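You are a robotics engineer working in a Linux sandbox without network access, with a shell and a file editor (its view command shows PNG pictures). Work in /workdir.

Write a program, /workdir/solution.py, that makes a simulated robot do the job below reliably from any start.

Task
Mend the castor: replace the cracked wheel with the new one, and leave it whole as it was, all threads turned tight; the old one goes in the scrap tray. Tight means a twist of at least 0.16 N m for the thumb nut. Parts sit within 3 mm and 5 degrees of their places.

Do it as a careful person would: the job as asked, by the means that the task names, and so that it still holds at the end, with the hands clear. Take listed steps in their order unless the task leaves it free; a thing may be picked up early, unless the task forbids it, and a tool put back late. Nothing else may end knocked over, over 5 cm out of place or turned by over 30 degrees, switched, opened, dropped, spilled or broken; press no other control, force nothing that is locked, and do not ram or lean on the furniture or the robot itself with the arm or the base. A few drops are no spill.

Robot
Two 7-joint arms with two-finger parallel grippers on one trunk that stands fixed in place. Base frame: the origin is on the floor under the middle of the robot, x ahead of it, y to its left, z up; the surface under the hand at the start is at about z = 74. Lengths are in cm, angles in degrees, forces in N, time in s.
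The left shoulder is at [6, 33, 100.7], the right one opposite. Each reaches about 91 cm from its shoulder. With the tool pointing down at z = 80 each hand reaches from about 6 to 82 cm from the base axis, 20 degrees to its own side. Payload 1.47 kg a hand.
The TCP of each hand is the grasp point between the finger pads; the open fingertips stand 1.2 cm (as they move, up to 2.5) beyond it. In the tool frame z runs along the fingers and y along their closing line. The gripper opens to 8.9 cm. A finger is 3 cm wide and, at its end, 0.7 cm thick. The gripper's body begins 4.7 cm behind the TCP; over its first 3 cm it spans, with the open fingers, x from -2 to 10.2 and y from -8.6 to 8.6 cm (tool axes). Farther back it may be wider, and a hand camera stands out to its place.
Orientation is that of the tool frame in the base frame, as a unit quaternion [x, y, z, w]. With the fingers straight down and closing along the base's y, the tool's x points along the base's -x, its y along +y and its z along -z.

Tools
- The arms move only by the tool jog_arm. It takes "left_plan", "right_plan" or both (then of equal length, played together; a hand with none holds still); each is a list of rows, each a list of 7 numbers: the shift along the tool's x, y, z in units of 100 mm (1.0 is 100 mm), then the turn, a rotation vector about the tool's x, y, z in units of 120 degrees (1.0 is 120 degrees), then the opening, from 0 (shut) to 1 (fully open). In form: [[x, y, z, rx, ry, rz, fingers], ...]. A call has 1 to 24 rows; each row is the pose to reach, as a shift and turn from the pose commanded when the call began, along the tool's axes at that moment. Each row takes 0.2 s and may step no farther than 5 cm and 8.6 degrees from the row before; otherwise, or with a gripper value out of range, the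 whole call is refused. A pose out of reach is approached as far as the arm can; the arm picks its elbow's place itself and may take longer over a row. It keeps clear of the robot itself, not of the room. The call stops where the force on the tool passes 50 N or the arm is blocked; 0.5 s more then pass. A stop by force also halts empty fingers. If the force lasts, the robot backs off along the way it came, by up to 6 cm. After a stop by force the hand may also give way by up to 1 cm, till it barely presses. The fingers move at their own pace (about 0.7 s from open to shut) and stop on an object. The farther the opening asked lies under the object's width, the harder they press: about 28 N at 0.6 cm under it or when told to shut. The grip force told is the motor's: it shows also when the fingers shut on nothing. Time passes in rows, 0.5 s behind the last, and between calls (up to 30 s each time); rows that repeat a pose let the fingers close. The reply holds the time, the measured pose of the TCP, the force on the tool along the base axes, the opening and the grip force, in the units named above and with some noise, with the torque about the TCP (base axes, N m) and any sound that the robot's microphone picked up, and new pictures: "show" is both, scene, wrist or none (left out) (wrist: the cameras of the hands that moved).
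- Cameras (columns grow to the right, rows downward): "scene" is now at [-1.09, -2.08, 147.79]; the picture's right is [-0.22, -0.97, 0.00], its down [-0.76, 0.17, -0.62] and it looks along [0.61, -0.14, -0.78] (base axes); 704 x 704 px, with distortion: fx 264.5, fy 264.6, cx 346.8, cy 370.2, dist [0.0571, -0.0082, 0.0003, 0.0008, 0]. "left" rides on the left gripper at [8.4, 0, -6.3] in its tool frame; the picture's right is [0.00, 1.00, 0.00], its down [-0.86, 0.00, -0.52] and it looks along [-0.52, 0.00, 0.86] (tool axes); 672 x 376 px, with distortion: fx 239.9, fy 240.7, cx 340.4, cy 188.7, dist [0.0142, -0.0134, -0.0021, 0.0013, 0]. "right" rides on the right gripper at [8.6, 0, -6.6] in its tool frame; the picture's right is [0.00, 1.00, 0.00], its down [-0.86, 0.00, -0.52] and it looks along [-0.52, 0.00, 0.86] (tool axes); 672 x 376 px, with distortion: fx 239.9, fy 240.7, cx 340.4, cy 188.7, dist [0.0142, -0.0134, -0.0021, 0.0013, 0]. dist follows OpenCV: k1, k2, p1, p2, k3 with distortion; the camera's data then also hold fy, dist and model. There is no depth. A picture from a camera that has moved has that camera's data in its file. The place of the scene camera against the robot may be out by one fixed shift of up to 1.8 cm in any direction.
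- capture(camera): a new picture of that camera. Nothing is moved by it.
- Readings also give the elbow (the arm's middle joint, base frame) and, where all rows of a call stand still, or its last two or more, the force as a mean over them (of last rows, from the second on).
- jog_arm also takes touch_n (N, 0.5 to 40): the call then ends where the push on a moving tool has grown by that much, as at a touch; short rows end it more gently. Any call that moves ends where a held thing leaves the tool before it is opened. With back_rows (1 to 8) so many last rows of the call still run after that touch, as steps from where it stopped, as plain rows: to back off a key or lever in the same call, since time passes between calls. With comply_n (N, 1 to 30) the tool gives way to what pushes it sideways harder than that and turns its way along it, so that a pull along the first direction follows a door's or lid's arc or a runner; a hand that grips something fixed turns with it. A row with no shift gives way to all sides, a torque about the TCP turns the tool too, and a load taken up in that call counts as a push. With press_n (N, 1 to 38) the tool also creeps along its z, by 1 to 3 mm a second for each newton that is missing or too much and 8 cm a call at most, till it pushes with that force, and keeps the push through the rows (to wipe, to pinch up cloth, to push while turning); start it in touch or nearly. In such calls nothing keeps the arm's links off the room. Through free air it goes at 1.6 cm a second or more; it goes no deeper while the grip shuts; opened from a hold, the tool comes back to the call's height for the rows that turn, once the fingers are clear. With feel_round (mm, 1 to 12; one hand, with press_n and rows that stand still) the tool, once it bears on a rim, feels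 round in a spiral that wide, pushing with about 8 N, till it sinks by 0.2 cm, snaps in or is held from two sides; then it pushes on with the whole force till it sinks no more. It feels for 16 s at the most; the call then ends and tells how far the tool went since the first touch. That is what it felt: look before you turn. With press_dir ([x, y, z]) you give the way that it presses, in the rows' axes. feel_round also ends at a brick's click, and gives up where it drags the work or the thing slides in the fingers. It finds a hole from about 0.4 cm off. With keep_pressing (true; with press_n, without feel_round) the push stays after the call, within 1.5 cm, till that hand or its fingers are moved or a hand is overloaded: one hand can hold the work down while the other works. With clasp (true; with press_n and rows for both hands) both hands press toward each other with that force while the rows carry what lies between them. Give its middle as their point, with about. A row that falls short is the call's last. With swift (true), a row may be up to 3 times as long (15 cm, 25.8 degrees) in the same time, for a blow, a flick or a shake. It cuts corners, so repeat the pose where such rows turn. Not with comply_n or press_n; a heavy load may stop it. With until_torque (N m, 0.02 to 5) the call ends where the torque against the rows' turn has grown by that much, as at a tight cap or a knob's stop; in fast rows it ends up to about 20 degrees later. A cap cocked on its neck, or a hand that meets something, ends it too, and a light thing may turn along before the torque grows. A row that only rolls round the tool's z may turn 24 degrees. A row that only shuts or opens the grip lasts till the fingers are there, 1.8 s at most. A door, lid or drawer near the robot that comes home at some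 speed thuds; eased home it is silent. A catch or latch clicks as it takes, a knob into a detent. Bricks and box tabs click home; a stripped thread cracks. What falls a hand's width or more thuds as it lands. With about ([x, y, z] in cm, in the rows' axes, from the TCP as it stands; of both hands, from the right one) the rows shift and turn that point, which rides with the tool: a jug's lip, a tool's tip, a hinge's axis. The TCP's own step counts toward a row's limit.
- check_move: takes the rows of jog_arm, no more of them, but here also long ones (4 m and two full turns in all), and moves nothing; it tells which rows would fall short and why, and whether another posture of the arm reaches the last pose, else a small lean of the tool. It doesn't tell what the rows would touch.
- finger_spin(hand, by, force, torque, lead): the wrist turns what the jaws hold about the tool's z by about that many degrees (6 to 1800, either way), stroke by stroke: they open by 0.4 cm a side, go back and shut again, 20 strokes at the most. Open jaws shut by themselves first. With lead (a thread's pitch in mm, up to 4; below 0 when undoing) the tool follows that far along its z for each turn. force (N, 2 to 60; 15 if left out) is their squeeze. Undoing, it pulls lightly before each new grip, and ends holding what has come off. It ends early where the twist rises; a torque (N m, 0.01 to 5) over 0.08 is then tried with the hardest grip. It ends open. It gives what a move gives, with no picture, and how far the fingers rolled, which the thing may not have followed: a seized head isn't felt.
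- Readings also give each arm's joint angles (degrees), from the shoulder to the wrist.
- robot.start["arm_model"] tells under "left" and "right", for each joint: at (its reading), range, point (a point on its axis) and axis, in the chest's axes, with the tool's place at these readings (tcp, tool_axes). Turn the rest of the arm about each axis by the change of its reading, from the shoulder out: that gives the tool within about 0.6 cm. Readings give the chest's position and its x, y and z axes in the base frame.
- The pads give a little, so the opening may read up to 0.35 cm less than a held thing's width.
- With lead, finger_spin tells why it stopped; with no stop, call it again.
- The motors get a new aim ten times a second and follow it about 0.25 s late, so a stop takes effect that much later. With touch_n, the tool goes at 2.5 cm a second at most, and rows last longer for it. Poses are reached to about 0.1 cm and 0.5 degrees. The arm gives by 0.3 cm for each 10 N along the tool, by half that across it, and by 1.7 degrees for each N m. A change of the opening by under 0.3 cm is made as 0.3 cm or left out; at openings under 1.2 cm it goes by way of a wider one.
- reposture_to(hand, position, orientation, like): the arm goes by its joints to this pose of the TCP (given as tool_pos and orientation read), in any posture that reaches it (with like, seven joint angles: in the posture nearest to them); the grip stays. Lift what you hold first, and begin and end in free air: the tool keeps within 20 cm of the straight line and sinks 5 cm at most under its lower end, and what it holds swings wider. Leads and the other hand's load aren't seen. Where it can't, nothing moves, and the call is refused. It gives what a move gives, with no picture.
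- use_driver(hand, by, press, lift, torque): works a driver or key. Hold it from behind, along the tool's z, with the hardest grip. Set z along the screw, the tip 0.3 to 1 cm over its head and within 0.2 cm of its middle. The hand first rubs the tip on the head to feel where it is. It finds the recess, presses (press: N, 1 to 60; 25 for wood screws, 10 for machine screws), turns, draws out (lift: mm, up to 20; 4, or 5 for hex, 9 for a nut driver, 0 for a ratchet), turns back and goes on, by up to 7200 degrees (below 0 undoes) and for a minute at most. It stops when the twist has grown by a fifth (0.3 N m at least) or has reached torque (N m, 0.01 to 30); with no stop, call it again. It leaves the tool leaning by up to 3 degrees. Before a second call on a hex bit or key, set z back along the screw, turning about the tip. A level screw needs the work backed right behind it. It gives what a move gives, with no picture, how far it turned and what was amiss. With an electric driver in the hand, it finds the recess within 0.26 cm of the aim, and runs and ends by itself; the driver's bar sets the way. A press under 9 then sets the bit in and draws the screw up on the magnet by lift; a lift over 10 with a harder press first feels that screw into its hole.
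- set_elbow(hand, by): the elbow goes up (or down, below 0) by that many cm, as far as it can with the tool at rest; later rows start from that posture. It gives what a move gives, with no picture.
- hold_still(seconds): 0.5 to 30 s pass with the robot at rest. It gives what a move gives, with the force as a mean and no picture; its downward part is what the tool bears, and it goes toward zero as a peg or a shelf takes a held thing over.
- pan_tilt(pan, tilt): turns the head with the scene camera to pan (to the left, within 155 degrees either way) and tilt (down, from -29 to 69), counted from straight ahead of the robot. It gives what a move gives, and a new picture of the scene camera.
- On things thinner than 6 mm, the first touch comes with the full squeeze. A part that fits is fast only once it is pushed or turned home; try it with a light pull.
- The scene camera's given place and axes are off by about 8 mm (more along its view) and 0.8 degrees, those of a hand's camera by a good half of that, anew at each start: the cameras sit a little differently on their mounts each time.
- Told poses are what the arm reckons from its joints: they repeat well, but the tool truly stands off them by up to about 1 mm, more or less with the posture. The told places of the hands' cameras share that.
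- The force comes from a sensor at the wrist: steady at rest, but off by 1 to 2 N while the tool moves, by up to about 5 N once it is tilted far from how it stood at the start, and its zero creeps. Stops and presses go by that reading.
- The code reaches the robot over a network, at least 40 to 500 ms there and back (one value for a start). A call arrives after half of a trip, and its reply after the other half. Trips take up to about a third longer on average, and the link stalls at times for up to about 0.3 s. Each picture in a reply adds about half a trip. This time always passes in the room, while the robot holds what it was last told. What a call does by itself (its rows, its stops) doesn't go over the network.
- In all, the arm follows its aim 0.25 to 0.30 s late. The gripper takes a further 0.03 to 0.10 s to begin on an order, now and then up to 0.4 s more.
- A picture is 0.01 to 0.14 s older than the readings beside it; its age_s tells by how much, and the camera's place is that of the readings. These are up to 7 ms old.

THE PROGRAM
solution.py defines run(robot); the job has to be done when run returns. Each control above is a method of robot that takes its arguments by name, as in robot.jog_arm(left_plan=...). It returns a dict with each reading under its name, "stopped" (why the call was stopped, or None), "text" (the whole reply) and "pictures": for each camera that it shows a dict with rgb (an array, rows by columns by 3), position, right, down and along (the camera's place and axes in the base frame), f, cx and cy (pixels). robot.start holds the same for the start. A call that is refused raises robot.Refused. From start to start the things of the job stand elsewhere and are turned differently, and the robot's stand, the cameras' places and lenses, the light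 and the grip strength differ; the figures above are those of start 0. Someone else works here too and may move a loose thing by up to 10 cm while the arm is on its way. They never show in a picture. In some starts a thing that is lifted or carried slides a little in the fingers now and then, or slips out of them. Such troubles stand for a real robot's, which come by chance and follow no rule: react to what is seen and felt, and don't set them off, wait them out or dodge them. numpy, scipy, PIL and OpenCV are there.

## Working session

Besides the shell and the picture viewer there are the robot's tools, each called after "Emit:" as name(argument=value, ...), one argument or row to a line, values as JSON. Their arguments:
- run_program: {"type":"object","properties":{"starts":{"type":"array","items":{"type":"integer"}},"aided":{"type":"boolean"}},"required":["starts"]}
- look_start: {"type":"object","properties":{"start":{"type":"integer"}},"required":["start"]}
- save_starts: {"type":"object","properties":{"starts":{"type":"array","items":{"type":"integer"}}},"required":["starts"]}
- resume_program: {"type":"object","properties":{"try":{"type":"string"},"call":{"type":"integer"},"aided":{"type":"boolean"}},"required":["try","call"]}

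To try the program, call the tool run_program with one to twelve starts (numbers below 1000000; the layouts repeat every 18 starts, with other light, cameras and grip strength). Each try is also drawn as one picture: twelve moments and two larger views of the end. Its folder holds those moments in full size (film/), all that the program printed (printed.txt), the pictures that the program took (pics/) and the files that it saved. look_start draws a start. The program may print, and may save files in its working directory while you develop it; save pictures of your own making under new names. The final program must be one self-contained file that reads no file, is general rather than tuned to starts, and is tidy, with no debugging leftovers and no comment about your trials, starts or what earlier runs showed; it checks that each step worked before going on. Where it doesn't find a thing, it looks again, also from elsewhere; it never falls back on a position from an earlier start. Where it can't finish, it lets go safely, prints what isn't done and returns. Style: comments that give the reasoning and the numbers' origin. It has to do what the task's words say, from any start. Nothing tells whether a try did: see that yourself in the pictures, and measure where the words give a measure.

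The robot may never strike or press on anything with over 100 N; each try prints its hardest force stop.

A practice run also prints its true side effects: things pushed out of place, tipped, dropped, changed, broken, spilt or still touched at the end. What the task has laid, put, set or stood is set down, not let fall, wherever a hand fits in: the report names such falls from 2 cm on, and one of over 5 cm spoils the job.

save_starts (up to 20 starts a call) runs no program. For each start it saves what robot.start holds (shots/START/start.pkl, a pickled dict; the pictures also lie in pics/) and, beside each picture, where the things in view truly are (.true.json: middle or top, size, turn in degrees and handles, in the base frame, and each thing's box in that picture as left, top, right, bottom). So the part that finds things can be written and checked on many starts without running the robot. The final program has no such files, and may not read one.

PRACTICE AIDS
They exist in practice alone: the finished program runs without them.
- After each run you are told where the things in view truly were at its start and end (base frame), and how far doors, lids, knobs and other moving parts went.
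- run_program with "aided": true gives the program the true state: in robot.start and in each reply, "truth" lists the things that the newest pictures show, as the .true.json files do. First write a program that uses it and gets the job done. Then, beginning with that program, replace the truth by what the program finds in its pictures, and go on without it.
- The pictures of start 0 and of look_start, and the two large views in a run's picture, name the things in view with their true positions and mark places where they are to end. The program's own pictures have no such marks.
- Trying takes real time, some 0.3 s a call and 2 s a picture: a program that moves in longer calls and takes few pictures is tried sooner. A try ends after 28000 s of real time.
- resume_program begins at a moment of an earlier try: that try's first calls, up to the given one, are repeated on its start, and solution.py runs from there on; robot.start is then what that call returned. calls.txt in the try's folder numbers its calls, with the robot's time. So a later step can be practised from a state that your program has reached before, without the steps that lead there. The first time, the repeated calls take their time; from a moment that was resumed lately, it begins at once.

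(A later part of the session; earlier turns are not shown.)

Emit:
run_program(
  starts=[87,90,83,85,93,94,95,96,97,98,99,100],
  aided=true,
)

```text
start 87: the program ran to its end; ended at 1626 s after 515 calls; force stops 0; side effects: none; picture: runs/030_start87/film.png
truly, at the start (base frame, cm): new wheel middle [51.4, 25.0, 75.9], turned -89.0 degrees; brass collar middle [71.0, 10.0, 83.1], turned -90.0 degrees; thumb nut middle [71.0, 10.0, 84.4], turned -90.0 degrees; axle cap middle [71.0, 10.0, 86.5], turned -90.0 degrees; cracked wheel middle [71.0, 10.0, 80.7], turned -90.0 degrees; scrap tray top [69.5, -23.5, 74.4], turned -119.0 degrees
truly, at the end (base frame, cm): new wheel middle [71.0, 10.0, 80.7], turned -138.0 degrees; brass collar middle [71.0, 10.0, 83.1], turned -88.0 degrees; thumb nut middle [71.0, 10.0, 84.4], turned 92.0 degrees; axle cap middle [71.0, 10.0, 86.6], turned -89.0 degrees; cracked wheel middle [69.5, -23.4, 76.3], turned 98.0 degrees; scrap tray top [69.5, -23.5, 74.4], turned -119.0 degrees; scrap tray middle [69.5, -23.5, 75.5], turned -119.0 degrees
drops [('cracked wheel', 1, 5.6), ('new wheel', -1, 2.1)]
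Done: the castor is mended and the cracked wheel is in the tray.
snags: 5 ['86 t=372.9 SNAG in put_down: the cracked wheel has left the fingers', '138 t=556.9 SNAG in reach_for: the fingers met something on their way to the cracked wheel', '191 t=735.5 SNAG in reach_for: the fingers met something on their way to the cracked wheel', '235 t=891.9 SNAG in pick: the fingers shut to 0.0 cm, not on the cracked wheel'] cpu 283 elbow (113.21, 82) tilts [0, 0, 0, 0, 0]

start 90: the program ran to its end; ended at 1081 s after 374 calls; force stops 0; side effects: none; picture: runs/030_start90/film.png
truly, at the start (base frame, cm): new wheel middle [47.6, 14.4, 75.9], turned -88.0 degrees; brass collar middle [66.0, -5.0, 83.1], turned -90.0 degrees; thumb nut middle [66.0, -5.0, 84.4], turned -90.0 degrees; axle cap middle [66.0, -5.0, 86.5], turned -90.0 degrees; cracked wheel middle [66.0, -5.0, 80.7], turned -90.0 degrees; scrap tray top [65.8, -37.2, 74.4], turned -71.0 degrees; scrap tray middle [65.8, -37.2, 75.5], turned -71.0 degrees
truly, at the end (base frame, cm): axle spacer middle [66.0, -5.0, 78.2], turned -125.0 degrees; new wheel middle [66.0, -5.0, 80.7], turned 177.0 degrees; brass collar middle [66.0, -5.0, 83.1], turned -90.0 degrees; thumb nut middle [66.0, -5.0, 84.4], turned -84.0 degrees; axle cap middle [66.0, -5.0, 86.6], turned -89.0 degrees; cracked wheel middle [65.8, -37.1, 76.3], turned -115.0 degrees; scrap tray top [65.8, -37.2, 74.4], turned -71.0 degrees; scrap tray middle [65.8, -37.2, 75.5], turned -71.0 degrees
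drops [('cracked wheel', 1, 4.6), ('new wheel', -1, 1.6)]
Done: the castor is mended and the cracked wheel is in the tray.
snags: 2 ['90 t=374.0 SNAG in put_down: the cracked wheel has left the fingers', '174 t=567.3 SNAG in thread_on: the new wheel has left the fingers'] cpu 81 elbow (112.99, 181) tilts [0, 0, 0, 0, 0]

start 83: the program ran to its end; ended at 1103 s after 395 calls; force stops 0; side effects: none; picture: runs/030_start83/film.png
truly, at the start (base frame, cm): new wheel middle [66.2, 28.2, 75.9], turned 14.0 degrees; brass collar middle [71.0, 10.0, 83.1], turned -90.0 degrees; thumb nut middle [71.0, 10.0, 84.4], turned -90.0 degrees; axle cap middle [71.0, 10.0, 86.5], turned -90.0 degrees; cracked wheel middle [71.0, 10.0, 80.7], turned -90.0 degrees; scrap tray top [59.5, -24.1, 74.4], turned -78.0 degrees; scrap tray middle [59.5, -24.1, 75.5], turned -78.0 degrees
truly, at the end (base frame, cm): new wheel middle [71.0, 10.0, 80.7], turned -149.0 degrees; brass collar middle [71.0, 9.9, 83.1], turned -90.0 degrees; thumb nut middle [71.0, 10.0, 84.4], turned 92.0 degrees; axle cap middle [71.0, 10.0, 86.6], turned -89.0 degrees; cracked wheel middle [59.4, -24.0, 76.3], turned 105.0 degrees; scrap tray top [59.5, -24.1, 74.4], turned -78.0 degrees; scrap tray middle [59.5, -24.1, 75.5], turned -78.0 degrees
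drops [('cracked wheel', 1, 4.3), ('new wheel', -1, 2.8)]
Done: the castor is mended and the cracked wheel is in the tray.
snags: 3 ['91 t=359.3 SNAG in put_down: the cracked wheel has left the fingers', '172 t=534.3 SNAG in thread_on: the new wheel has left the fingers', '284 t=756.5 SNAG in pick: the fingers shut to 0.0 cm, not on the thumb nut'] cpu 78 elbow (106.69, 190) tilts [0, 0, 0, 0, 0]

start 85: the program ran to its end; ended at 1115 s after 366 calls; force stops 0; side effects: none; picture: runs/030_start85/film.png
truly, at the start (base frame, cm): new wheel middle [51.9, 25.5, 75.9], turned -15.0 degrees; brass collar middle [61.0, 10.0, 83.1], turned -90.0 degrees; thumb nut middle [61.0, 10.0, 84.4], turned -90.0 degrees; axle cap middle [61.0, 10.0, 86.5], turned -90.0 degrees; cracked wheel middle [61.0, 10.0, 80.7], turned -90.0 degrees; scrap tray top [57.3, -19.5, 74.4], turned -84.0 degrees; scrap tray middle [57.3, -19.5, 75.5], turned -84.0 degrees
truly, at the end (base frame, cm): new wheel middle [61.0, 10.0, 80.7], turned -77.0 degrees; brass collar middle [61.0, 10.0, 83.1], turned -89.0 degrees; thumb nut middle [61.0, 10.0, 84.4], turned 72.0 degrees; axle cap middle [61.0, 10.0, 86.6], turned -90.0 degrees; cracked wheel middle [57.3, -19.4, 76.3], turned -117.0 degrees; scrap tray top [57.3, -19.5, 74.4], turned -84.0 degrees; lid middle [93.0, -46.0, 89.3], turned -105.0 degrees; scrap tray middle [57.3, -19.5, 75.5], turned -84.0 degrees
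drops [('cracked wheel', 1, 3.6), ('new wheel', -1, 1.6)]
Done: the castor is mended and the cracked wheel is in the tray.
snags: 2 ['90 t=377.4 SNAG in put_down: the cracked wheel has left the fingers', '170 t=565.4 SNAG in thread_on: the new wheel has left the fingers'] cpu 82 elbow (114.3, 26) tilts [0, 0, 0, 0, 0]

start 93: the program ran to its end; ended at 1157 s after 395 calls; force stops 0; side effects: none; picture: runs/030_start93/film.png
truly, at the start (base frame, cm): new wheel middle [60.1, 16.4, 75.9], turned -167.0 degrees; brass collar middle [61.0, -5.0, 83.1], turned -90.0 degrees; thumb nut middle [61.0, -5.0, 84.4], turned -90.0 degrees; axle cap middle [61.0, -5.0, 86.5], turned -90.0 degrees; cracked wheel middle [61.0, -5.0, 80.7], turned -90.0 degrees; scrap tray top [47.9, -34.2, 74.4], turned -115.0 degrees; scrap tray middle [47.9, -34.2, 75.5], turned -115.0 degrees
truly, at the end (base frame, cm): axle spacer middle [61.0, -5.0, 78.2], turned -73.0 degrees; new wheel middle [61.0, -5.0, 80.7], turned 127.0 degrees; brass collar middle [61.0, -5.0, 83.1], turned -133.0 degrees; thumb nut middle [61.0, -5.0, 84.4], turned -87.0 degrees; axle cap middle [61.0, -5.0, 86.5], turned -46.0 degrees; cracked wheel middle [47.9, -34.1, 76.3], turned 165.0 degrees; scrap tray top [47.9, -34.2, 74.4], turned -115.0 degrees; scrap tray middle [47.9, -34.2, 75.5], turned -115.0 degrees; lid middle [93.0, -61.0, 89.3], turned -105.0 degrees
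drops [('cracked wheel', 1, 6.1), ('new wheel', -1, 1.8)]
Done: the castor is mended and the cracked wheel is in the tray.
snags: 3 ['90 t=379.4 SNAG in put_down: the cracked wheel has left the fingers', '175 t=563.4 SNAG in thread_on: the new wheel has left the fingers', '217 t=675.5 SNAG in pick: the new wheel has left the fingers'] cpu 102 elbow (117.49, 24) tilts [0, 0, 0, 0, 0]

start 94: the program ran to its end; ended at 1020 s after 350 calls; force stops 0; side effects: none; picture: runs/030_start94/film.png
truly, at the start (base frame, cm): new wheel middle [58.0, 24.0, 75.9], turned 97.0 degrees; brass collar middle [61.0, 0.0, 83.1], turned -90.0 degrees; thumb nut middle [61.0, 0.0, 84.4], turned -90.0 degrees; axle cap middle [61.0, 0.0, 86.5], turned -90.0 degrees; cracked wheel middle [61.0, 0.0, 80.7], turned -90.0 degrees; scrap tray top [58.1, -31.5, 74.4], turned -100.0 degrees; scrap tray middle [58.1, -31.5, 75.5], turned -100.0 degrees
truly, at the end (base frame, cm): new wheel middle [61.0, 0.0, 80.7], turned 44.0 degrees; brass collar middle [61.0, 0.0, 83.1], turned -86.0 degrees; thumb nut middle [61.0, 0.0, 84.4], turned 97.0 degrees; axle cap middle [61.0, 0.0, 86.5], turned -93.0 degrees; cracked wheel middle [58.1, -31.4, 76.3], turned 101.0 degrees; scrap tray top [58.1, -31.5, 74.4], turned -100.0 degrees; scrap tray middle [58.1, -31.5, 75.5], turned -100.0 degrees; lid middle [93.0, -56.0, 89.3], turned -105.0 degrees
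drops [('cracked wheel', 1, 6.2), ('new wheel', -1, 4.9)]
Done: the castor is mended and the cracked wheel is in the tray.
snags: 2 ['89 t=357.2 SNAG in put_down: the cracked wheel has left the fingers', '150 t=495.6 SNAG in thread_on: the new wheel has left the fingers'] cpu 77 elbow (118.99, 85) tilts [0, 0, 0, 0, 0]

start 95: the program ran to its end; ended at 1140 s after 420 calls; force stops 0; side effects: none; picture: runs/030_start95/film.png
truly, at the start (base frame, cm): new wheel middle [64.1, 17.9, 75.9], turned -100.0 degrees; brass collar middle [66.0, -5.0, 83.1], turned -90.0 degrees; thumb nut middle [66.0, -5.0, 84.4], turned -90.0 degrees; axle cap middle [66.0, -5.0, 86.5], turned -90.0 degrees; cracked wheel middle [66.0, -5.0, 80.7], turned -90.0 degrees; scrap tray top [52.8, -32.0, 74.4], turned -123.0 degrees; scrap tray middle [52.8, -32.0, 75.5], turned -123.0 degrees
truly, at the end (base frame, cm): axle spacer middle [66.0, -5.0, 78.2], turned -90.0 degrees; new wheel middle [66.0, -5.0, 80.7], turned -16.0 degrees; thumb nut middle [66.0, -5.0, 84.4], turned -82.0 degrees; axle cap middle [66.0, -5.0, 86.6], turned -90.0 degrees; cracked wheel middle [52.6, -31.9, 76.3], turned -81.0 degrees; scrap tray top [52.8, -32.0, 74.4], turned -123.0 degrees; scrap tray middle [52.8, -32.0, 75.5], turned -123.0 degrees
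drops [('cracked wheel', 1, 2.0), ('new wheel', -1, 3.7)]
Done: the castor is mended and the cracked wheel is in the tray.
snags: 3 ['90 t=361.2 SNAG in put_down: the cracked wheel has left the fingers', '132 t=459.2 SNAG in reach_for: the fingers met something on their way to the cracked wheel', '219 t=617.5 SNAG in thread_on: the new wheel has left the fingers'] cpu 88 elbow (114.19, 26) tilts [0, 0, 0, 0, 0]

start 96: the program ran to its end; ended at 1247 s after 401 calls; force stops 0; side effects: none; picture: runs/030_start96/film.png
truly, at the start (base frame, cm): new wheel middle [64.4, 33.8, 75.9], turned -23.0 degrees; brass collar middle [66.0, -5.0, 83.1], turned -90.0 degrees; thumb nut middle [66.0, -5.0, 84.4], turned -90.0 degrees; axle cap middle [66.0, -5.0, 86.5], turned -90.0 degrees; cracked wheel middle [66.0, -5.0, 80.7], turned -90.0 degrees; scrap tray top [63.0, -36.2, 74.4], turned -110.0 degrees; scrap tray middle [63.0, -36.2, 75.5], turned -110.0 degrees
truly, at the end (base frame, cm): axle spacer middle [66.0, -5.0, 78.2], turned -92.0 degrees; new wheel middle [66.0, -5.0, 80.7], turned -100.0 degrees; thumb nut middle [66.0, -5.0, 84.4], turned -83.0 degrees; axle cap middle [66.0, -5.0, 86.6], turned -89.0 degrees; cracked wheel middle [63.1, -36.1, 76.3], turned -113.0 degrees; scrap tray top [63.0, -36.2, 74.4], turned -110.0 degrees; scrap tray middle [63.0, -36.2, 75.5], turned -110.0 degrees
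drops [('cracked wheel', 1, 4.3), ('new wheel', -1, 1.8)]
Done: the castor is mended and the cracked wheel is in the tray.
snags: 3 ['68 t=346.3 SNAG in put_down: the collar has left the fingers', '97 t=411.1 SNAG in put_down: the cracked wheel has left the fingers', '204 t=675.9 SNAG in thread_on: the new wheel has left the fingers'] cpu 98 elbow (108.01, 121) tilts [0, 180, 0, 0, 0]

start 97: the program ran to its end; ended at 1745 s after 548 calls; force stops 0; side effects: none; picture: runs/030_start97/film.png
truly, at the start (base frame, cm): new wheel middle [61.4, 28.7, 75.9], turned 76.0 degrees; brass collar middle [66.0, 10.0, 83.1], turned -90.0 degrees; thumb nut middle [66.0, 10.0, 84.4], turned -90.0 degrees; axle cap middle [66.0, 10.0, 86.5], turned -90.0 degrees; cracked wheel middle [66.0, 10.0, 80.7], turned -90.0 degrees; scrap tray top [61.0, -24.1, 74.4], turned -82.0 degrees
truly, at the end (base frame, cm): new wheel middle [66.0, 10.0, 80.7], turned -153.0 degrees; brass collar middle [66.0, 10.0, 83.1], turned -105.0 degrees; thumb nut middle [66.0, 10.0, 84.4], turned 84.0 degrees; axle cap middle [66.0, 10.0, 86.5], turned -90.0 degrees; cracked wheel middle [61.1, -24.1, 76.3], turned 132.0 degrees; scrap tray top [61.0, -24.1, 74.4], turned -82.0 degrees; scrap tray middle [61.0, -24.1, 75.5], turned -82.0 degrees
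drops [('cracked wheel', 1, 1.5), ('new wheel', -1, 2.8)]
Done: the castor is mended and the cracked wheel is in the tray.
snags: 9 ['90 t=386.6 SNAG in put_down: the cracked wheel has left the fingers', '170 t=585.0 SNAG in thread_on: the new wheel has left the fingers', '194 t=674.6 SNAG in reach_for: the fingers met something on their way to the new wheel', '217 t=758.6 SNAG in reach_for: the fingers met something on their way to the new wheel'] cpu 271 elbow (113.41, 336) tilts [0, 0, 0, 0, 0]

start 98: the program ran to its end; ended at 1092 s after 376 calls; force stops 0; side effects: none; picture: runs/030_start98/film.png
truly, at the start (base frame, cm): new wheel middle [66.7, 27.9, 75.9], turned 61.0 degrees; brass collar middle [61.0, 0.0, 83.1], turned -90.0 degrees; thumb nut middle [61.0, 0.0, 84.4], turned -90.0 degrees; axle cap middle [61.0, 0.0, 86.5], turned -90.0 degrees; cracked wheel middle [61.0, 0.0, 80.7], turned -90.0 degrees; scrap tray top [58.6, -36.0, 74.4], turned -61.0 degrees
truly, at the end (base frame, cm): axle spacer middle [61.1, 0.0, 78.2], turned -91.0 degrees; new wheel middle [61.0, 0.0, 80.7], turned -11.0 degrees; brass collar middle [61.0, 0.0, 83.1], turned -93.0 degrees; thumb nut middle [61.0, 0.0, 84.4], turned -81.0 degrees; axle cap middle [61.0, 0.0, 86.5], turned -90.0 degrees; cracked wheel middle [58.7, -36.0, 76.3], turned 104.0 degrees; scrap tray top [58.6, -36.0, 74.4], turned -61.0 degrees; scrap tray middle [58.6, -36.0, 75.5], turned -61.0 degrees; lid middle [93.0, -56.0, 89.3], turned -105.0 degrees
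drops [('cracked wheel', 1, 3.2), ('new wheel', -1, 6.4)]
Done: the castor is mended and the cracked wheel is in the tray.
snags: 2 ['91 t=377.9 SNAG in put_down: the cracked wheel has left the fingers', '196 t=607.3 SNAG in thread_on: the new wheel has left the fingers'] cpu 82 elbow (118.29, 88) tilts [0, 0, 0, 0, 0]

start 99: the program ran to its end; ended at 1121 s after 420 calls; force stops 0; side effects: none; picture: runs/030_start99/film.png
truly, at the start (base frame, cm): new wheel middle [61.1, 28.6, 75.9], turned 81.0 degrees; brass collar middle [61.0, 0.0, 83.1], turned -90.0 degrees; thumb nut middle [61.0, 0.0, 84.4], turned -90.0 degrees; axle cap middle [61.0, 0.0, 86.5], turned -90.0 degrees; cracked wheel middle [61.0, 0.0, 80.7], turned -90.0 degrees; scrap tray top [51.9, -28.2, 74.4], turned -112.0 degrees; scrap tray middle [51.9, -28.2, 75.5], turned -112.0 degrees
truly, at the end (base frame, cm): new wheel middle [61.0, -0.1, 80.7], turned 49.0 degrees; brass collar middle [61.0, 0.0, 83.1], turned -129.0 degrees; thumb nut middle [61.0, 0.0, 84.4], turned 105.0 degrees; axle cap middle [61.0, 0.0, 86.5], turned -91.0 degrees; cracked wheel middle [51.9, -28.1, 76.3], turned -124.0 degrees; scrap tray top [51.9, -28.2, 74.4], turned -112.0 degrees; scrap tray middle [51.9, -28.2, 75.5], turned -112.0 degrees; lid middle [93.0, -56.0, 89.3], turned -105.0 degrees
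drops [('cracked wheel', 1, 6.2), ('new wheel', -1, 6.2)]
Done: the castor is mended and the cracked wheel is in the tray.
snags: 5 ['60 t=295.4 SNAG in put_down: the thumb nut has left the fingers', '95 t=370.7 SNAG in put_down: the cracked wheel has left the fingers', '154 t=495.7 SNAG in thread_on: the new wheel has left the fingers', '210 t=610.8 SNAG in pick: the collar has left the fingers'] cpu 72 elbow (118.5, 91) tilts [0, 180, 0, 0, 0]

start 100: the program ran to its end; ended at 1338 s after 462 calls; force stops 0; side effects: none; picture: runs/030_start100/film.png
truly, at the start (base frame, cm): new wheel middle [65.4, 24.7, 75.9], turned 81.0 degrees; brass collar middle [61.0, 0.0, 83.1], turned -90.0 degrees; thumb nut middle [61.0, 0.0, 84.4], turned -90.0 degrees; axle cap middle [61.0, 0.0, 86.5], turned -90.0 degrees; cracked wheel middle [61.0, 0.0, 80.7], turned -90.0 degrees; scrap tray top [54.0, -33.4, 74.4], turned -77.0 degrees; scrap tray middle [54.0, -33.4, 75.5], turned -77.0 degrees
truly, at the end (base frame, cm): axle spacer middle [61.0, 0.0, 78.2], turned -89.0 degrees; new wheel middle [61.0, 0.0, 80.7], turned -26.0 degrees; thumb nut middle [61.0, 0.0, 84.4], turned -88.0 degrees; axle cap middle [61.0, 0.0, 86.5], turned -90.0 degrees; cracked wheel middle [54.0, -33.3, 76.3], turned 89.0 degrees; scrap tray top [54.0, -33.4, 74.4], turned -77.0 degrees; scrap tray middle [54.0, -33.4, 75.5], turned -77.0 degrees; lid middle [93.0, -56.0, 89.3], turned -105.0 degrees
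drops [('cracked wheel', 1, 4.7), ('new wheel', -1, 3.2)]
Done: the castor is mended and the cracked wheel is in the tray.
snags: 5 ['90 t=379.8 SNAG in put_down: the cracked wheel has left the fingers', '139 t=503.6 SNAG in pick: the cracked wheel has left the fingers', '163 t=571.9 SNAG in pick: the cracked wheel has left the fingers', '243 t=747.3 SNAG in thread_on: the new wheel has left the fingers'] cpu 138 elbow (118.7, 86) tilts [0, 0, 0, 0, 0]
```

```bash
cd /workdir; for s in 87 97 100; do echo == $s; grep -E '^(DROP|!!|SEEN|> (pick|put_down|set_aside)|< plan_grip)' runs/030_start$s/log.txt | sed -n '/DROP/,$p' | grep -v -E 'collar|nut|cap' | cut -c1-190 | sed -n 1,62p; done
```

```text
== 87
DROP cracked wheel 1 5.6
!! 86 t=372.9 SNAG in put_down: the cracked wheel has left the fingers
SEEN 96 cracked wheel Pose([68.04, 10.47, 82.2],tilt 53.1 yaw 1) share 0.82 err [0.04, -0.03, 0.0] true [68.0, 10.5, 82.2] tilt 53
> set_aside(cracked wheel)
SEEN 100 cracked wheel None share 0.28 true [68.0, 10.5, 82.2] tilt 53
SEEN 112 cracked wheel None share 0.28 true [68.0, 10.5, 82.2] tilt 53
SEEN 122 cracked wheel None share 0.28 true [68.0, 10.5, 82.2] tilt 53
SEEN 132 cracked wheel Pose([68.03, 10.46, 82.21],tilt 53.2 yaw 13) share 0.80 err [0.03, -0.04, 0.01] true [68.0, 10.5, 82.2] tilt 53
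> pick(left, cracked wheel)
< plan_grip = Pose([66.67, 10.68, 84.03],tilt 130.0 yaw -10)
!! 138 t=556.9 SNAG in reach_for: the fingers met something on their way to the cracked wheel
SEEN 149 cracked wheel Pose([68.04, 10.42, 82.2],tilt 53.0 yaw 13) share 0.78 err [0.04, 0.02, -0.0] true [68.0, 10.4, 82.2] tilt 53
> set_aside(cracked wheel)
SEEN 153 cracked wheel None share 0.27 true [68.0, 10.4, 82.2] tilt 53
SEEN 165 cracked wheel None share 0.27 true [68.0, 10.4, 82.2] tilt 53
SEEN 175 cracked wheel None share 0.26 true [68.0, 10.4, 82.2] tilt 53
SEEN 185 cracked wheel Pose([68.03, 10.42, 82.18],tilt 53.0 yaw 13) share 0.80 err [0.03, 0.02, -0.02] true [68.0, 10.4, 82.2] tilt 53
> pick(left, cracked wheel)
< plan_grip = Pose([67.79, 10.46, 83.88],tilt 180.0 yaw -8)
!! 191 t=735.5 SNAG in reach_for: the fingers met something on their way to the cracked wheel
SEEN 200 cracked wheel Pose([68.3, 11.21, 82.11],tilt 49.3 yaw -11) share 0.86 err [0.1, 0.01, 0.01] true [68.2, 11.2, 82.1] tilt 49
> set_aside(cracked wheel)
SEEN 204 cracked wheel None share 0.35 true [68.2, 11.2, 82.1] tilt 49
SEEN 208 cracked wheel None share 0.00 true [68.2, 11.2, 82.1] tilt 49
SEEN 218 cracked wheel None share 0.35 true [68.2, 11.2, 82.1] tilt 49
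SEEN 222 cracked wheel None share 0.00 true [68.2, 11.2, 82.1] tilt 49
SEEN 230 cracked wheel Pose([68.75, 11.48, 81.87],tilt 53.5 yaw -13) share 0.47 err [0.55, 0.28, -0.23] true [68.2, 11.2, 82.1] tilt 49
> pick(left, cracked wheel)
< plan_grip = Pose([68.31, 11.39, 83.57],tilt 180.0 yaw -167)
!! 235 t=891.9 SNAG in pick: the fingers shut to 0.0 cm, not on the cracked wheel
SEEN 244 cracked wheel Pose([66.97, 11.78, 78.0],tilt 16.4 yaw 4) share 0.96 err [0.07, -0.02, -0.0] true [66.9, 11.8, 78.0] tilt 16
> set_aside(cracked wheel)
SEEN 248 cracked wheel Pose([66.96, 11.77, 78.0],tilt 16.5 yaw 2) share 0.95 err [0.06, -0.03, 0.0] true [66.9, 11.8, 78.0] tilt 16
> pick(left, cracked wheel)
< plan_grip = Pose([66.22, 12.32, 81.15],tilt 165.0 yaw -37)
> put_down(left, [49.08, -1.02, 74.05])
SEEN 277 cracked wheel Pose([49.08, -1.08, 75.95],tilt 0.0 yaw 0) share 0.96 err [-0.02, 0.02, 0.05] true [49.1, -1.1, 75.9] tilt 0
> pick(right, cracked wheel, [69.5, -23.42, 74.45])
< plan_grip = Pose([49.08, -1.08, 79.2],tilt 180.0 yaw 127)
> put_down(right, [69.5, -23.42, 74.45])
SEEN 299 cracked wheel Pose([69.55, -23.42, 76.3],tilt 0.3 yaw 0) share 0.86 err [0.05, -0.02, -0.0] true [69.5, -23.4, 76.3] tilt 0
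SEEN 307 new wheel Pose([51.7, 24.92, 75.95],tilt 0.0 yaw -0) share 0.89 err [0.1, 0.02, 0.05] true [51.6, 24.9, 75.9] tilt 0
> pick(left, new wheel, [71.08, 9.98, 80.73])
< plan_grip = Pose([51.7, 24.92, 79.2],tilt 180.0 yaw -100)
DROP new wheel -1 2.1
!! 318 t=1076.0 SNAG in thread_on: the new wheel has left the fingers
SEEN 326 new wheel Pose([70.41, 14.39, 77.64],tilt 17.0 yaw 1) share 0.80 err [0.11, -0.01, -0.06] true [70.3, 14.4, 77.7] tilt 17
> set_aside(new wheel)
SEEN 330 new wheel Pose([70.37, 14.35, 77.68],tilt 17.7 yaw 0) share 0.83 err [0.07, -0.05, -0.02] true [70.3, 14.4, 77.7] tilt 17
> pick(left, new wheel)
< plan_grip = Pose([70.31, 15.35, 80.82],tilt 160.0 yaw -87)
> put_down(left, [49.58, -1.02, 74.05])
SEEN 352 new wheel Pose([49.65, -1.12, 75.95],tilt 0.0 yaw -0) share 0.92 err [0.05, -0.02, 0.05] true [49.6, -1.1, 75.9] tilt 0
> pick(left, new wheel, [71.08, 9.98, 80.73])
< plan_grip = Pose([49.65, -1.12, 79.2],tilt 180.0 yaw -128)
SEEN 379 new wheel Pose([71.08, 9.98, 80.59],tilt 0.0 yaw 0) share 0.82 err [0.08, -0.02, -0.11] true [71.0, 10.0, 80.7] tilt 0
< plan_grip = Pose([39.98, 25.21, 76.68],tilt 180.0 yaw -103)
< plan_grip = Pose([44.56, 12.92, 76.65],tilt 180.0 yaw -118)
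< plan_grip = Pose([71.08, 9.98, 87.35],tilt 180.0 yaw -109)
< plan_grip = Pose([52.56, 12.41, 76.7],tilt 180.0 yaw -114)
< plan_grip = Pose([71.08, 9.98, 88.45],tilt 180.0 yaw -109)
== 97
DROP cracked wheel 1 1.5
!! 90 t=386.6 SNAG in put_down: the cracked wheel has left the fingers
SEEN 98 cracked wheel Pose([61.79, 9.64, 77.75],tilt 19.1 yaw 2) share 0.95 err [-0.11, 0.14, -0.25] true [61.9, 9.5, 78.0] tilt 19
> set_aside(cracked wheel)
SEEN 102 cracked wheel Pose([61.81, 9.65, 77.74],tilt 19.0 yaw 4) share 0.95 err [-0.09, 0.15, -0.26] true [61.9, 9.5, 78.0] tilt 19
> pick(left, cracked wheel)
< plan_grip = Pose([60.83, 10.07, 80.84],tilt 160.0 yaw -24)
> put_down(left, [43.96, 0.07, 73.85])
SEEN 129 cracked wheel Pose([44.07, -0.19, 75.75],tilt 0.0 yaw 0) share 0.91 err [-0.03, 0.01, -0.15] true [44.1, -0.2, 75.9] tilt 0
> pick(right, cracked wheel, [60.9, -24.11, 74.25])
< plan_grip = Pose([44.07, -0.19, 79.0],tilt 180.0 yaw 131)
> put_down(right, [60.9, -24.11, 74.25])
SEEN 151 cracked wheel Pose([61.0, -24.06, 76.14],tilt 0.6 yaw 0) share 0.84 err [-0.1, 0.04, -0.16] true [61.1, -24.1, 76.3] tilt 0
SEEN 159 new wheel Pose([61.31, 28.82, 75.75],tilt 0.0 yaw -0) share 0.93 err [-0.09, 0.12, -0.15] true [61.4, 28.7, 75.9] tilt 0
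> pick(left, new wheel, [65.96, 10.07, 79.66])
< plan_grip = Pose([61.31, 28.82, 79.0],tilt 180.0 yaw -94)
DROP new wheel -1 2.8
!! 170 t=585.0 SNAG in thread_on: the new wheel has left the fingers
SEEN 182 new wheel Pose([68.78, 9.54, 81.4],tilt 59.0 yaw 17) share 0.58 err [-0.22, 0.04, -0.7] true [69.0, 9.5, 82.1] tilt 57
> set_aside(new wheel)
SEEN 190 new wheel Pose([68.79, 9.68, 81.83],tilt 59.4 yaw 3) share 0.71 err [-0.21, 0.18, -0.27] true [69.0, 9.5, 82.1] tilt 57
> pick(left, new wheel)
< plan_grip = Pose([69.26, 9.54, 83.53],tilt 180.0 yaw -16)
!! 194 t=674.6 SNAG in reach_for: the fingers met something on their way to the new wheel
SEEN 205 new wheel Pose([68.61, 8.76, 81.83],tilt 50.9 yaw 0) share 0.80 err [-0.19, 0.16, -0.27] true [68.8, 8.6, 82.1] tilt 49
> set_aside(new wheel)
SEEN 213 new wheel Pose([68.61, 8.77, 81.89],tilt 51.3 yaw 0) share 0.79 err [-0.19, 0.17, -0.21] true [68.8, 8.6, 82.1] tilt 49
> pick(left, new wheel)
< plan_grip = Pose([69.04, 8.76, 83.59],tilt 180.0 yaw -1)
!! 217 t=758.6 SNAG in reach_for: the fingers met something on their way to the new wheel
SEEN 230 new wheel Pose([68.42, 8.57, 81.76],tilt 51.8 yaw 8) share 0.78 err [-0.18, 0.07, -0.24] true [68.6, 8.5, 82.0] tilt 50
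> set_aside(new wheel)
SEEN 238 new wheel Pose([68.43, 8.57, 81.79],tilt 52.0 yaw 8) share 0.79 err [-0.17, 0.07, -0.21] true [68.6, 8.5, 82.0] tilt 50
> pick(left, new wheel)
< plan_grip = Pose([68.87, 8.58, 83.49],tilt 180.0 yaw 2)
!! 242 t=851.2 SNAG in reach_for: the fingers met something on their way to the new wheel
SEEN 255 new wheel Pose([68.48, 8.61, 81.81],tilt 51.2 yaw -0) share 0.78 err [-0.22, 0.11, -0.19] true [68.7, 8.5, 82.0] tilt 49
> set_aside(new wheel)
SEEN 263 new wheel Pose([68.49, 8.62, 81.82],tilt 51.2 yaw 8) share 0.79 err [-0.21, 0.12, -0.18] true [68.7, 8.5, 82.0] tilt 49
> pick(left, new wheel)
< plan_grip = Pose([68.91, 8.64, 83.52],tilt 180.0 yaw 2)
!! 267 t=940.7 SNAG in reach_for: the fingers met something on their way to the new wheel
SEEN 282 new wheel Pose([68.45, 8.59, 81.82],tilt 51.5 yaw -0) share 0.77 err [-0.15, 0.09, -0.18] true [68.6, 8.5, 82.0] tilt 49
> set_aside(new wheel)
SEEN 290 new wheel Pose([68.45, 8.59, 81.78],tilt 51.3 yaw -0) share 0.79 err [-0.15, 0.09, -0.22] true [68.6, 8.5, 82.0] tilt 49
> pick(left, new wheel)
< plan_grip = Pose([68.88, 8.61, 83.48],tilt 180.0 yaw 2)
!! 294 t=1025.3 SNAG in reach_for: the fingers met something on their way to the new wheel
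SEEN 307 new wheel Pose([68.45, 8.59, 81.77],tilt 51.0 yaw -0) share 0.79 err [-0.15, 0.09, -0.23] true [68.6, 8.5, 82.0] tilt 49
> set_aside(new wheel)
SEEN 315 new wheel Pose([68.45, 8.61, 81.76],tilt 50.9 yaw -0) share 0.79 err [-0.15, 0.11, -0.24] true [68.6, 8.5, 82.0] tilt 49
> pick(left, new wheel)
< plan_grip = Pose([68.16, 8.6, 83.78],tilt 155.0 yaw 2)
!! 319 t=1108.5 SNAG in reach_for: the fingers met something on their way to the new wheel
SEEN 330 new wheel Pose([70.12, 9.36, 78.45],tilt 23.0 yaw 3) share 0.83 err [-0.08, 0.16, -0.35] true [70.2, 9.2, 78.8] tilt 21
> set_aside(new wheel)
SEEN 334 new wheel Pose([70.12, 9.36, 78.5],tilt 23.1 yaw 3) share 0.83 err [-0.08, 0.16, -0.3] true [70.2, 9.2, 78.8] tilt 21
> pick(left, new wheel)
< plan_grip = Pose([71.11, 9.56, 81.95],tilt 175.0 yaw 11)
> put_down(left, [40.96, -0.93, 73.85])
SEEN 362 new wheel Pose([41.0, -0.87, 75.75],tilt 0.0 yaw -0) share 0.93 err [0.0, 0.13, -0.15] true [41.0, -1.0, 75.9] tilt 0
> pick(left, new wheel, [65.96, 10.07, 79.66])
== 100
DROP cracked wheel 1 4.7
!! 90 t=379.8 SNAG in put_down: the cracked wheel has left the fingers
SEEN 100 cracked wheel Pose([56.89, 0.32, 78.68],tilt 23.3 yaw 3) share 0.97 err [-0.01, 0.02, -0.02] true [56.9, 0.3, 78.7] tilt 23
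> set_aside(cracked wheel)
SEEN 104 cracked wheel Pose([56.89, 0.29, 78.66],tilt 23.2 yaw 3) share 0.97 err [-0.01, -0.01, -0.04] true [56.9, 0.3, 78.7] tilt 23
> pick(right, cracked wheel)
< plan_grip = Pose([55.6, 0.22, 81.68],tilt 155.0 yaw -177)
> put_down(right, [38.01, 9.48, 73.99])
SEEN 131 cracked wheel Pose([37.96, 9.48, 75.89],tilt 0.0 yaw 0) share 0.95 err [-0.04, -0.02, -0.01] true [38.0, 9.5, 75.9] tilt 0
> pick(right, cracked wheel, [54.01, -33.35, 74.39])
< plan_grip = Pose([37.96, 9.48, 79.14],tilt 180.0 yaw 143)
!! 139 t=503.6 SNAG in pick: the cracked wheel has left the fingers
SEEN 148 cracked wheel Pose([38.03, 9.46, 75.89],tilt 0.0 yaw 0) share 0.98 err [-0.07, 0.06, -0.01] true [38.1, 9.4, 75.9] tilt 0
SEEN 156 cracked wheel Pose([38.05, 9.45, 75.89],tilt 0.0 yaw 0) share 0.97 err [-0.05, 0.05, -0.01] true [38.1, 9.4, 75.9] tilt 0
> pick(right, cracked wheel, [53.98, -33.34, 74.39])
< plan_grip = Pose([38.05, 9.45, 79.14],tilt 180.0 yaw 143)
!! 163 t=571.9 SNAG in pick: the cracked wheel has left the fingers
SEEN 172 cracked wheel Pose([38.42, 9.74, 75.89],tilt 0.0 yaw 0) share 0.97 err [-0.08, 0.04, -0.01] true [38.5, 9.7, 75.9] tilt 0
SEEN 180 cracked wheel Pose([38.45, 9.72, 75.89],tilt 0.0 yaw 0) share 0.98 err [-0.05, 0.02, -0.01] true [38.5, 9.7, 75.9] tilt 0
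> pick(right, cracked wheel, [53.99, -33.34, 74.39])
< plan_grip = Pose([38.45, 9.72, 79.14],tilt 180.0 yaw 143)
> put_down(right, [53.99, -33.34, 74.39])
SEEN 201 cracked wheel Pose([54.04, -33.31, 76.23],tilt 0.0 yaw 0) share 0.84 err [0.04, -0.01, -0.07] true [54.0, -33.3, 76.3] tilt 0
SEEN 209 new wheel Pose([65.38, 24.68, 75.89],tilt 0.0 yaw -0) share 0.88 err [-0.02, -0.02, -0.01] true [65.4, 24.7, 75.9] tilt 0
> pick(left, new wheel, None)
< plan_grip = Pose([65.38, 24.68, 79.14],tilt 180.0 yaw -98)
> put_down(left, [37.01, 8.98, 73.99])
SEEN 232 new wheel Pose([37.04, 8.9, 75.89],tilt 0.0 yaw -0) share 0.87 err [-0.06, 0.0, -0.01] true [37.1, 8.9, 75.9] tilt 0
> pick(right, new wheel, [61.01, -0.02, 81.74])
< plan_grip = Pose([37.04, 8.9, 79.14],tilt 180.0 yaw 143)
DROP new wheel -1 3.2
!! 243 t=747.3 SNAG in thread_on: the new wheel has left the fingers
SEEN 251 new wheel Pose([57.24, 1.03, 78.69],tilt 27.5 yaw -4) share 0.90 err [-0.06, 0.03, -0.11] true [57.3, 1.0, 78.8] tilt 28
> set_aside(new wheel)
SEEN 255 new wheel Pose([57.25, 1.05, 78.7],tilt 27.4 yaw 0) share 0.91 err [-0.05, 0.05, -0.1] true [57.3, 1.0, 78.8] tilt 28
> pick(right, new wheel)
< plan_grip = Pose([55.73, 0.96, 81.64],tilt 155.0 yaw -177)
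> put_down(right, [36.01, 8.98, 73.99])
SEEN 277 new wheel Pose([36.0, 9.11, 75.89],tilt 0.0 yaw -0) share 0.84 err [-0.0, 0.01, -0.01] true [36.0, 9.1, 75.9] tilt 0
> pick(right, new wheel, [61.01, -0.02, 81.74])
< plan_grip = Pose([36.0, 9.11, 79.14],tilt 180.0 yaw 145)
!! 285 t=857.0 SNAG in pick: the new wheel has left the fingers
SEEN 296 new wheel Pose([35.75, 8.18, 75.89],tilt 0.0 yaw 0) share 0.95 err [-0.05, -0.02, -0.01] true [35.8, 8.2, 75.9] tilt 0
SEEN 300 new wheel Pose([35.74, 8.18, 75.89],tilt 0.0 yaw 0) share 0.95 err [-0.06, -0.02, -0.01] true [35.8, 8.2, 75.9] tilt 0
> pick(right, new wheel, [61.01, -0.02, 81.74])
< plan_grip = Pose([35.74, 8.18, 79.14],tilt 180.0 yaw 144)
SEEN 326 new wheel Pose([61.01, -0.02, 80.54],tilt 0.0 yaw 0) share 0.79 err [0.01, -0.02, -0.16] true [61.0, 0.0, 80.7] tilt 0
< plan_grip = Pose([38.45, -17.01, 76.62],tilt 180.0 yaw 116)
< plan_grip = Pose([40.94, -5.0, 76.59],tilt 180.0 yaw 129)
< plan_grip = Pose([61.01, -0.02, 87.27],tilt 180.0 yaw 121)
< plan_grip = Pose([43.99, -12.03, 76.64],tilt 180.0 yaw 119)
< plan_grip = Pose([61.01, -0.02, 88.34],tilt 180.0 yaw 121)
```

```bash
cd /workdir; cat dev/x_fall.py; cat dev/x_tumble.py | head -30; grep -l "dropped" runs/*/printed.txt 2>/dev/null | head; grep -v wheel /tmp/slips.txt | cut -c1-200
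```

```text
# fault injection: the wheels fall straight into their final places
_FALL = {OLD, NEW}; _put_down = Job.put_down; _touch = Hand.touch; _J = []
def _release(hand):
    part = hand.part; _FALL.remove(part)
    hand.read(hand.robot.jog_arm(**{hand.name + '_plan': [[0] * 6 + [(part.width + 1.5) / FULL_OPEN]] * 4}))
    _LOG.append(f'DROP {part.name}')
    hand.jog([hand.aim] * 3)
def _fall(self, hand, spot):
    if hand.part is OLD and OLD in _FALL and self.tray and apart(spot, self.tray.at) < 1:
        self.carry(hand, spot + 11 * UP); _release(hand)
    return _put_down(self, hand, spot)
Job.put_down = _fall
def _fall_touch(self, shift, *a, **k):
    r = _touch(self, shift, *a, **k)
    if self.part is NEW and NEW in _FALL and abs(shift[2] + 0.95) < 1e-6: _release(self)
    return r
Hand.touch = _fall_touch

# fault injection: the small parts tumble onto the bare table
_TUMBLE = {CAP, NUT, COLLAR}; _put_down = Job.put_down
def _tumble(self, hand, spot):
    part = hand.part
    if part not in _TUMBLE: return _put_down(self, hand, spot)
    _TUMBLE.remove(part)
    rng = np.random.default_rng(int(abs(hand.pose.at.sum()) * 1000))
    at = self.level(spot, rng.uniform(8, 16))
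    self.travel(hand, Pose(at, hand.facing(at, ROLL, rng.uniform(-60, -45))))
    hand.read(self.robot.jog_arm(**{hand.name + '_plan': [[0] * 6 + [(part.width + 1.5) / FULL_OPEN]] * 4}))
    _LOG.append(f'DROP {part.name}')
    hand.jog([hand.aim] * 3)
Job.put_down = _tumble
017_start11 pick thumb nut axle  [71.0, 9.98, 80.62] from p[50.95, 14.9, 76.57] dt 3.7 at p[50.92, 14.82, 90.57] ->  [50.6, 15.0, 74.7] tilt 0
017_start12 thread_on collar axle  [65.96, 5.03, 80.75] from p[41.7, 15.38, 76.52] dt 6.3 at p[59.21, 7.99, 92.79] ->  [54.0, 10.1, 74.5] tilt 0
017_start8 pick collar axle  [60.97, 0.02, 80.73] from p[39.08, 6.96, 76.66] dt 3.8 at p[39.05, 6.95, 90.75] ->  [39.1, 7.0, 74.5] tilt 0
018_start20 pick collar axle  [61.01, -10.0, 80.63] from p[54.19, -3.82, 76.48] dt 4.1 at p[54.15, -3.84, 88.58] ->  [53.1, -2.6, 74.5] tilt 180
018_start20 pick thumb nut axle  [61.01, -10.0, 80.63] from p[40.98, -14.83, 76.43] dt 3.7 at p[40.93, -14.89, 83.98] ->  [41.0, -14.9, 74.7] tilt 0
018_start22 put_down collar axle  [61.07, -0.06, 80.64] from p[61.02, -0.01, 85.22] dt 7.2 at p[41.43, 11.6, 92.52] ->  [31.3, 3.9, 74.5] tilt 180
018_start23 pick thumb nut axle  [66.01, -5.01, 80.56] from p[53.41, -15.14, 78.56] dt 4.3 at p[56.68, -15.59, 90.98] ->  [49.4, -14.9, 74.7] tilt 180
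018_start26 put_down cap axle  [61.02, 0.03, 80.7] from p[57.74, 5.04, 78.44] dt 13.6 at p[42.98, 17.86, 92.77] ->  [57.9, 2.5, 76.9] tilt 129
018_start26 thread_on cap axle  [61.02, 0.03, 80.7] from p[52.28, 21.43, 76.57] dt 6.7 at p[58.69, 31.65, 90.53] ->  [47.3, 34.5, 74.9] tilt 180
019_start33 pick collar axle  [71.0, 9.96, 80.76] from p[54.06, 22.06, 78.35] dt 0.0 at p[54.06, 22.06, 78.35] ->  [54.4, 22.1, 74.5] tilt 0
019_start33 put_down thumb nut axle  [71.0, 9.96, 80.76] from p[70.56, 10.09, 86.78] dt 7.1 at p[53.62, 20.54, 92.66] ->  [49.3, 25.7, 74.7] tilt 180
021_start47 pick collar axle  [71.03, 9.98, 80.85] from p[40.96, 41.06, 76.6] dt 3.8 at p[41.0, 41.02, 90.27] ->  [29.1, 36.9, 75.3] tilt 90
021_start47 put_down cap axle  [71.03, 9.98, 80.85] from p[41.95, 19.69, 76.75] dt 7.5 at p[52.09, 30.42, 92.76] ->  [-30.3, 40.2, 1.0] tilt 90
022_start55 put_down thumb nut axle  [65.98, 9.99, 80.67] from p[65.95, 10.02, 87.87] dt 13.2 at p[42.99, 17.91, 92.69] ->  [43.0, 18.0, 74.7] tilt 0
022_start58 put_down thumb nut axle  [61.01, 0.03, 80.69] from p[61.0, 0.07, 87.77] dt 8.5 at p[40.03, 18.01, 92.78] ->  [39.9, 18.1, 74.7] tilt 0
022_start58 thread_on cap axle  [61.01, 0.03, 80.69] from p[43.97, 11.96, 76.65] dt 5.3 at p[43.96, 12.05, 92.75] ->  [44.5, 11.3, 74.9] tilt 0
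022_start60 put_down cap axle  [66.03, -4.94, 80.65] from p[66.02, -4.88, 88.18] dt 12.1 at p[49.09, -16.81, 90.32] ->  [33.8, 5.9, 75.0] tilt 90
022_start63 put_down cap axle  [61.02, -0.07, 80.78] from p[60.99, -0.02, 88.2] dt 6.5 at p[43.88, 11.97, 92.74] ->  [38.6, 4.5, 74.9] tilt 180
022_start63 put_down cap axle  [61.02, -0.07, 80.78] from p[37.94, 3.73, 76.94] dt 13.7 at p[43.57, 22.45, 90.41] ->  [47.7, 27.8, 75.0] tilt 85
022_start63 put_down cap axle  [61.02, -0.07, 80.78] from p[47.73, 27.32, 76.57] dt 18.4 at p[39.55, 16.91, 79.2] ->  [41.9, 22.7, 75.0] tilt 90
024_start53 put_down collar axle  [66.0, 0.01, 80.67] from p[65.98, -0.01, 85.13] dt 5.7 at p[41.94, 10.07, 92.64] ->  [43.6, 9.0, 74.5] tilt 0
024_start68 pick collar axle  [61.01, 4.94, 80.74] from p[39.04, 11.94, 76.53] dt 3.6 at p[39.04, 11.95, 86.53] ->  [43.9, 10.9, 74.5] tilt 0
024_start69 pick collar axle  [71.08, 9.99, 80.72] from p[67.1, 28.21, 76.77] dt 2.5 at p[67.12, 28.21, 77.71] ->  [66.9, 28.2, 74.5] tilt 0
024_start71 put_down thumb nut axle  [66.01, 0.0, 79.66] from p[65.97, -0.03, 87.82] dt 13.3 at p[43.02, 15.94, 92.77] ->  [42.2, 16.4, 74.7] tilt 0
024_start72 draw_off collar axle  [65.98, -5.04, 80.64] from p[65.94, -4.99, 85.03] dt 2.2 at p[65.98, -5.07, 87.79] ->  [66.0, -5.0, 83.1] tilt 0
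026_start75 put_down cap axle  [61.0, -4.98, 79.68] from p[61.01, -5.02, 88.28] dt 6.7 at p[43.44, -15.01, 92.56] ->  [16.9, 6.3, 74.4] tilt 109
027_start75 pick cap axle  from p[17.09, 6.14, 77.3] dt 1.9 at p[17.09, 5.73, 78.08] ->  [16.9, 6.4, 74.4] tilt 113
```

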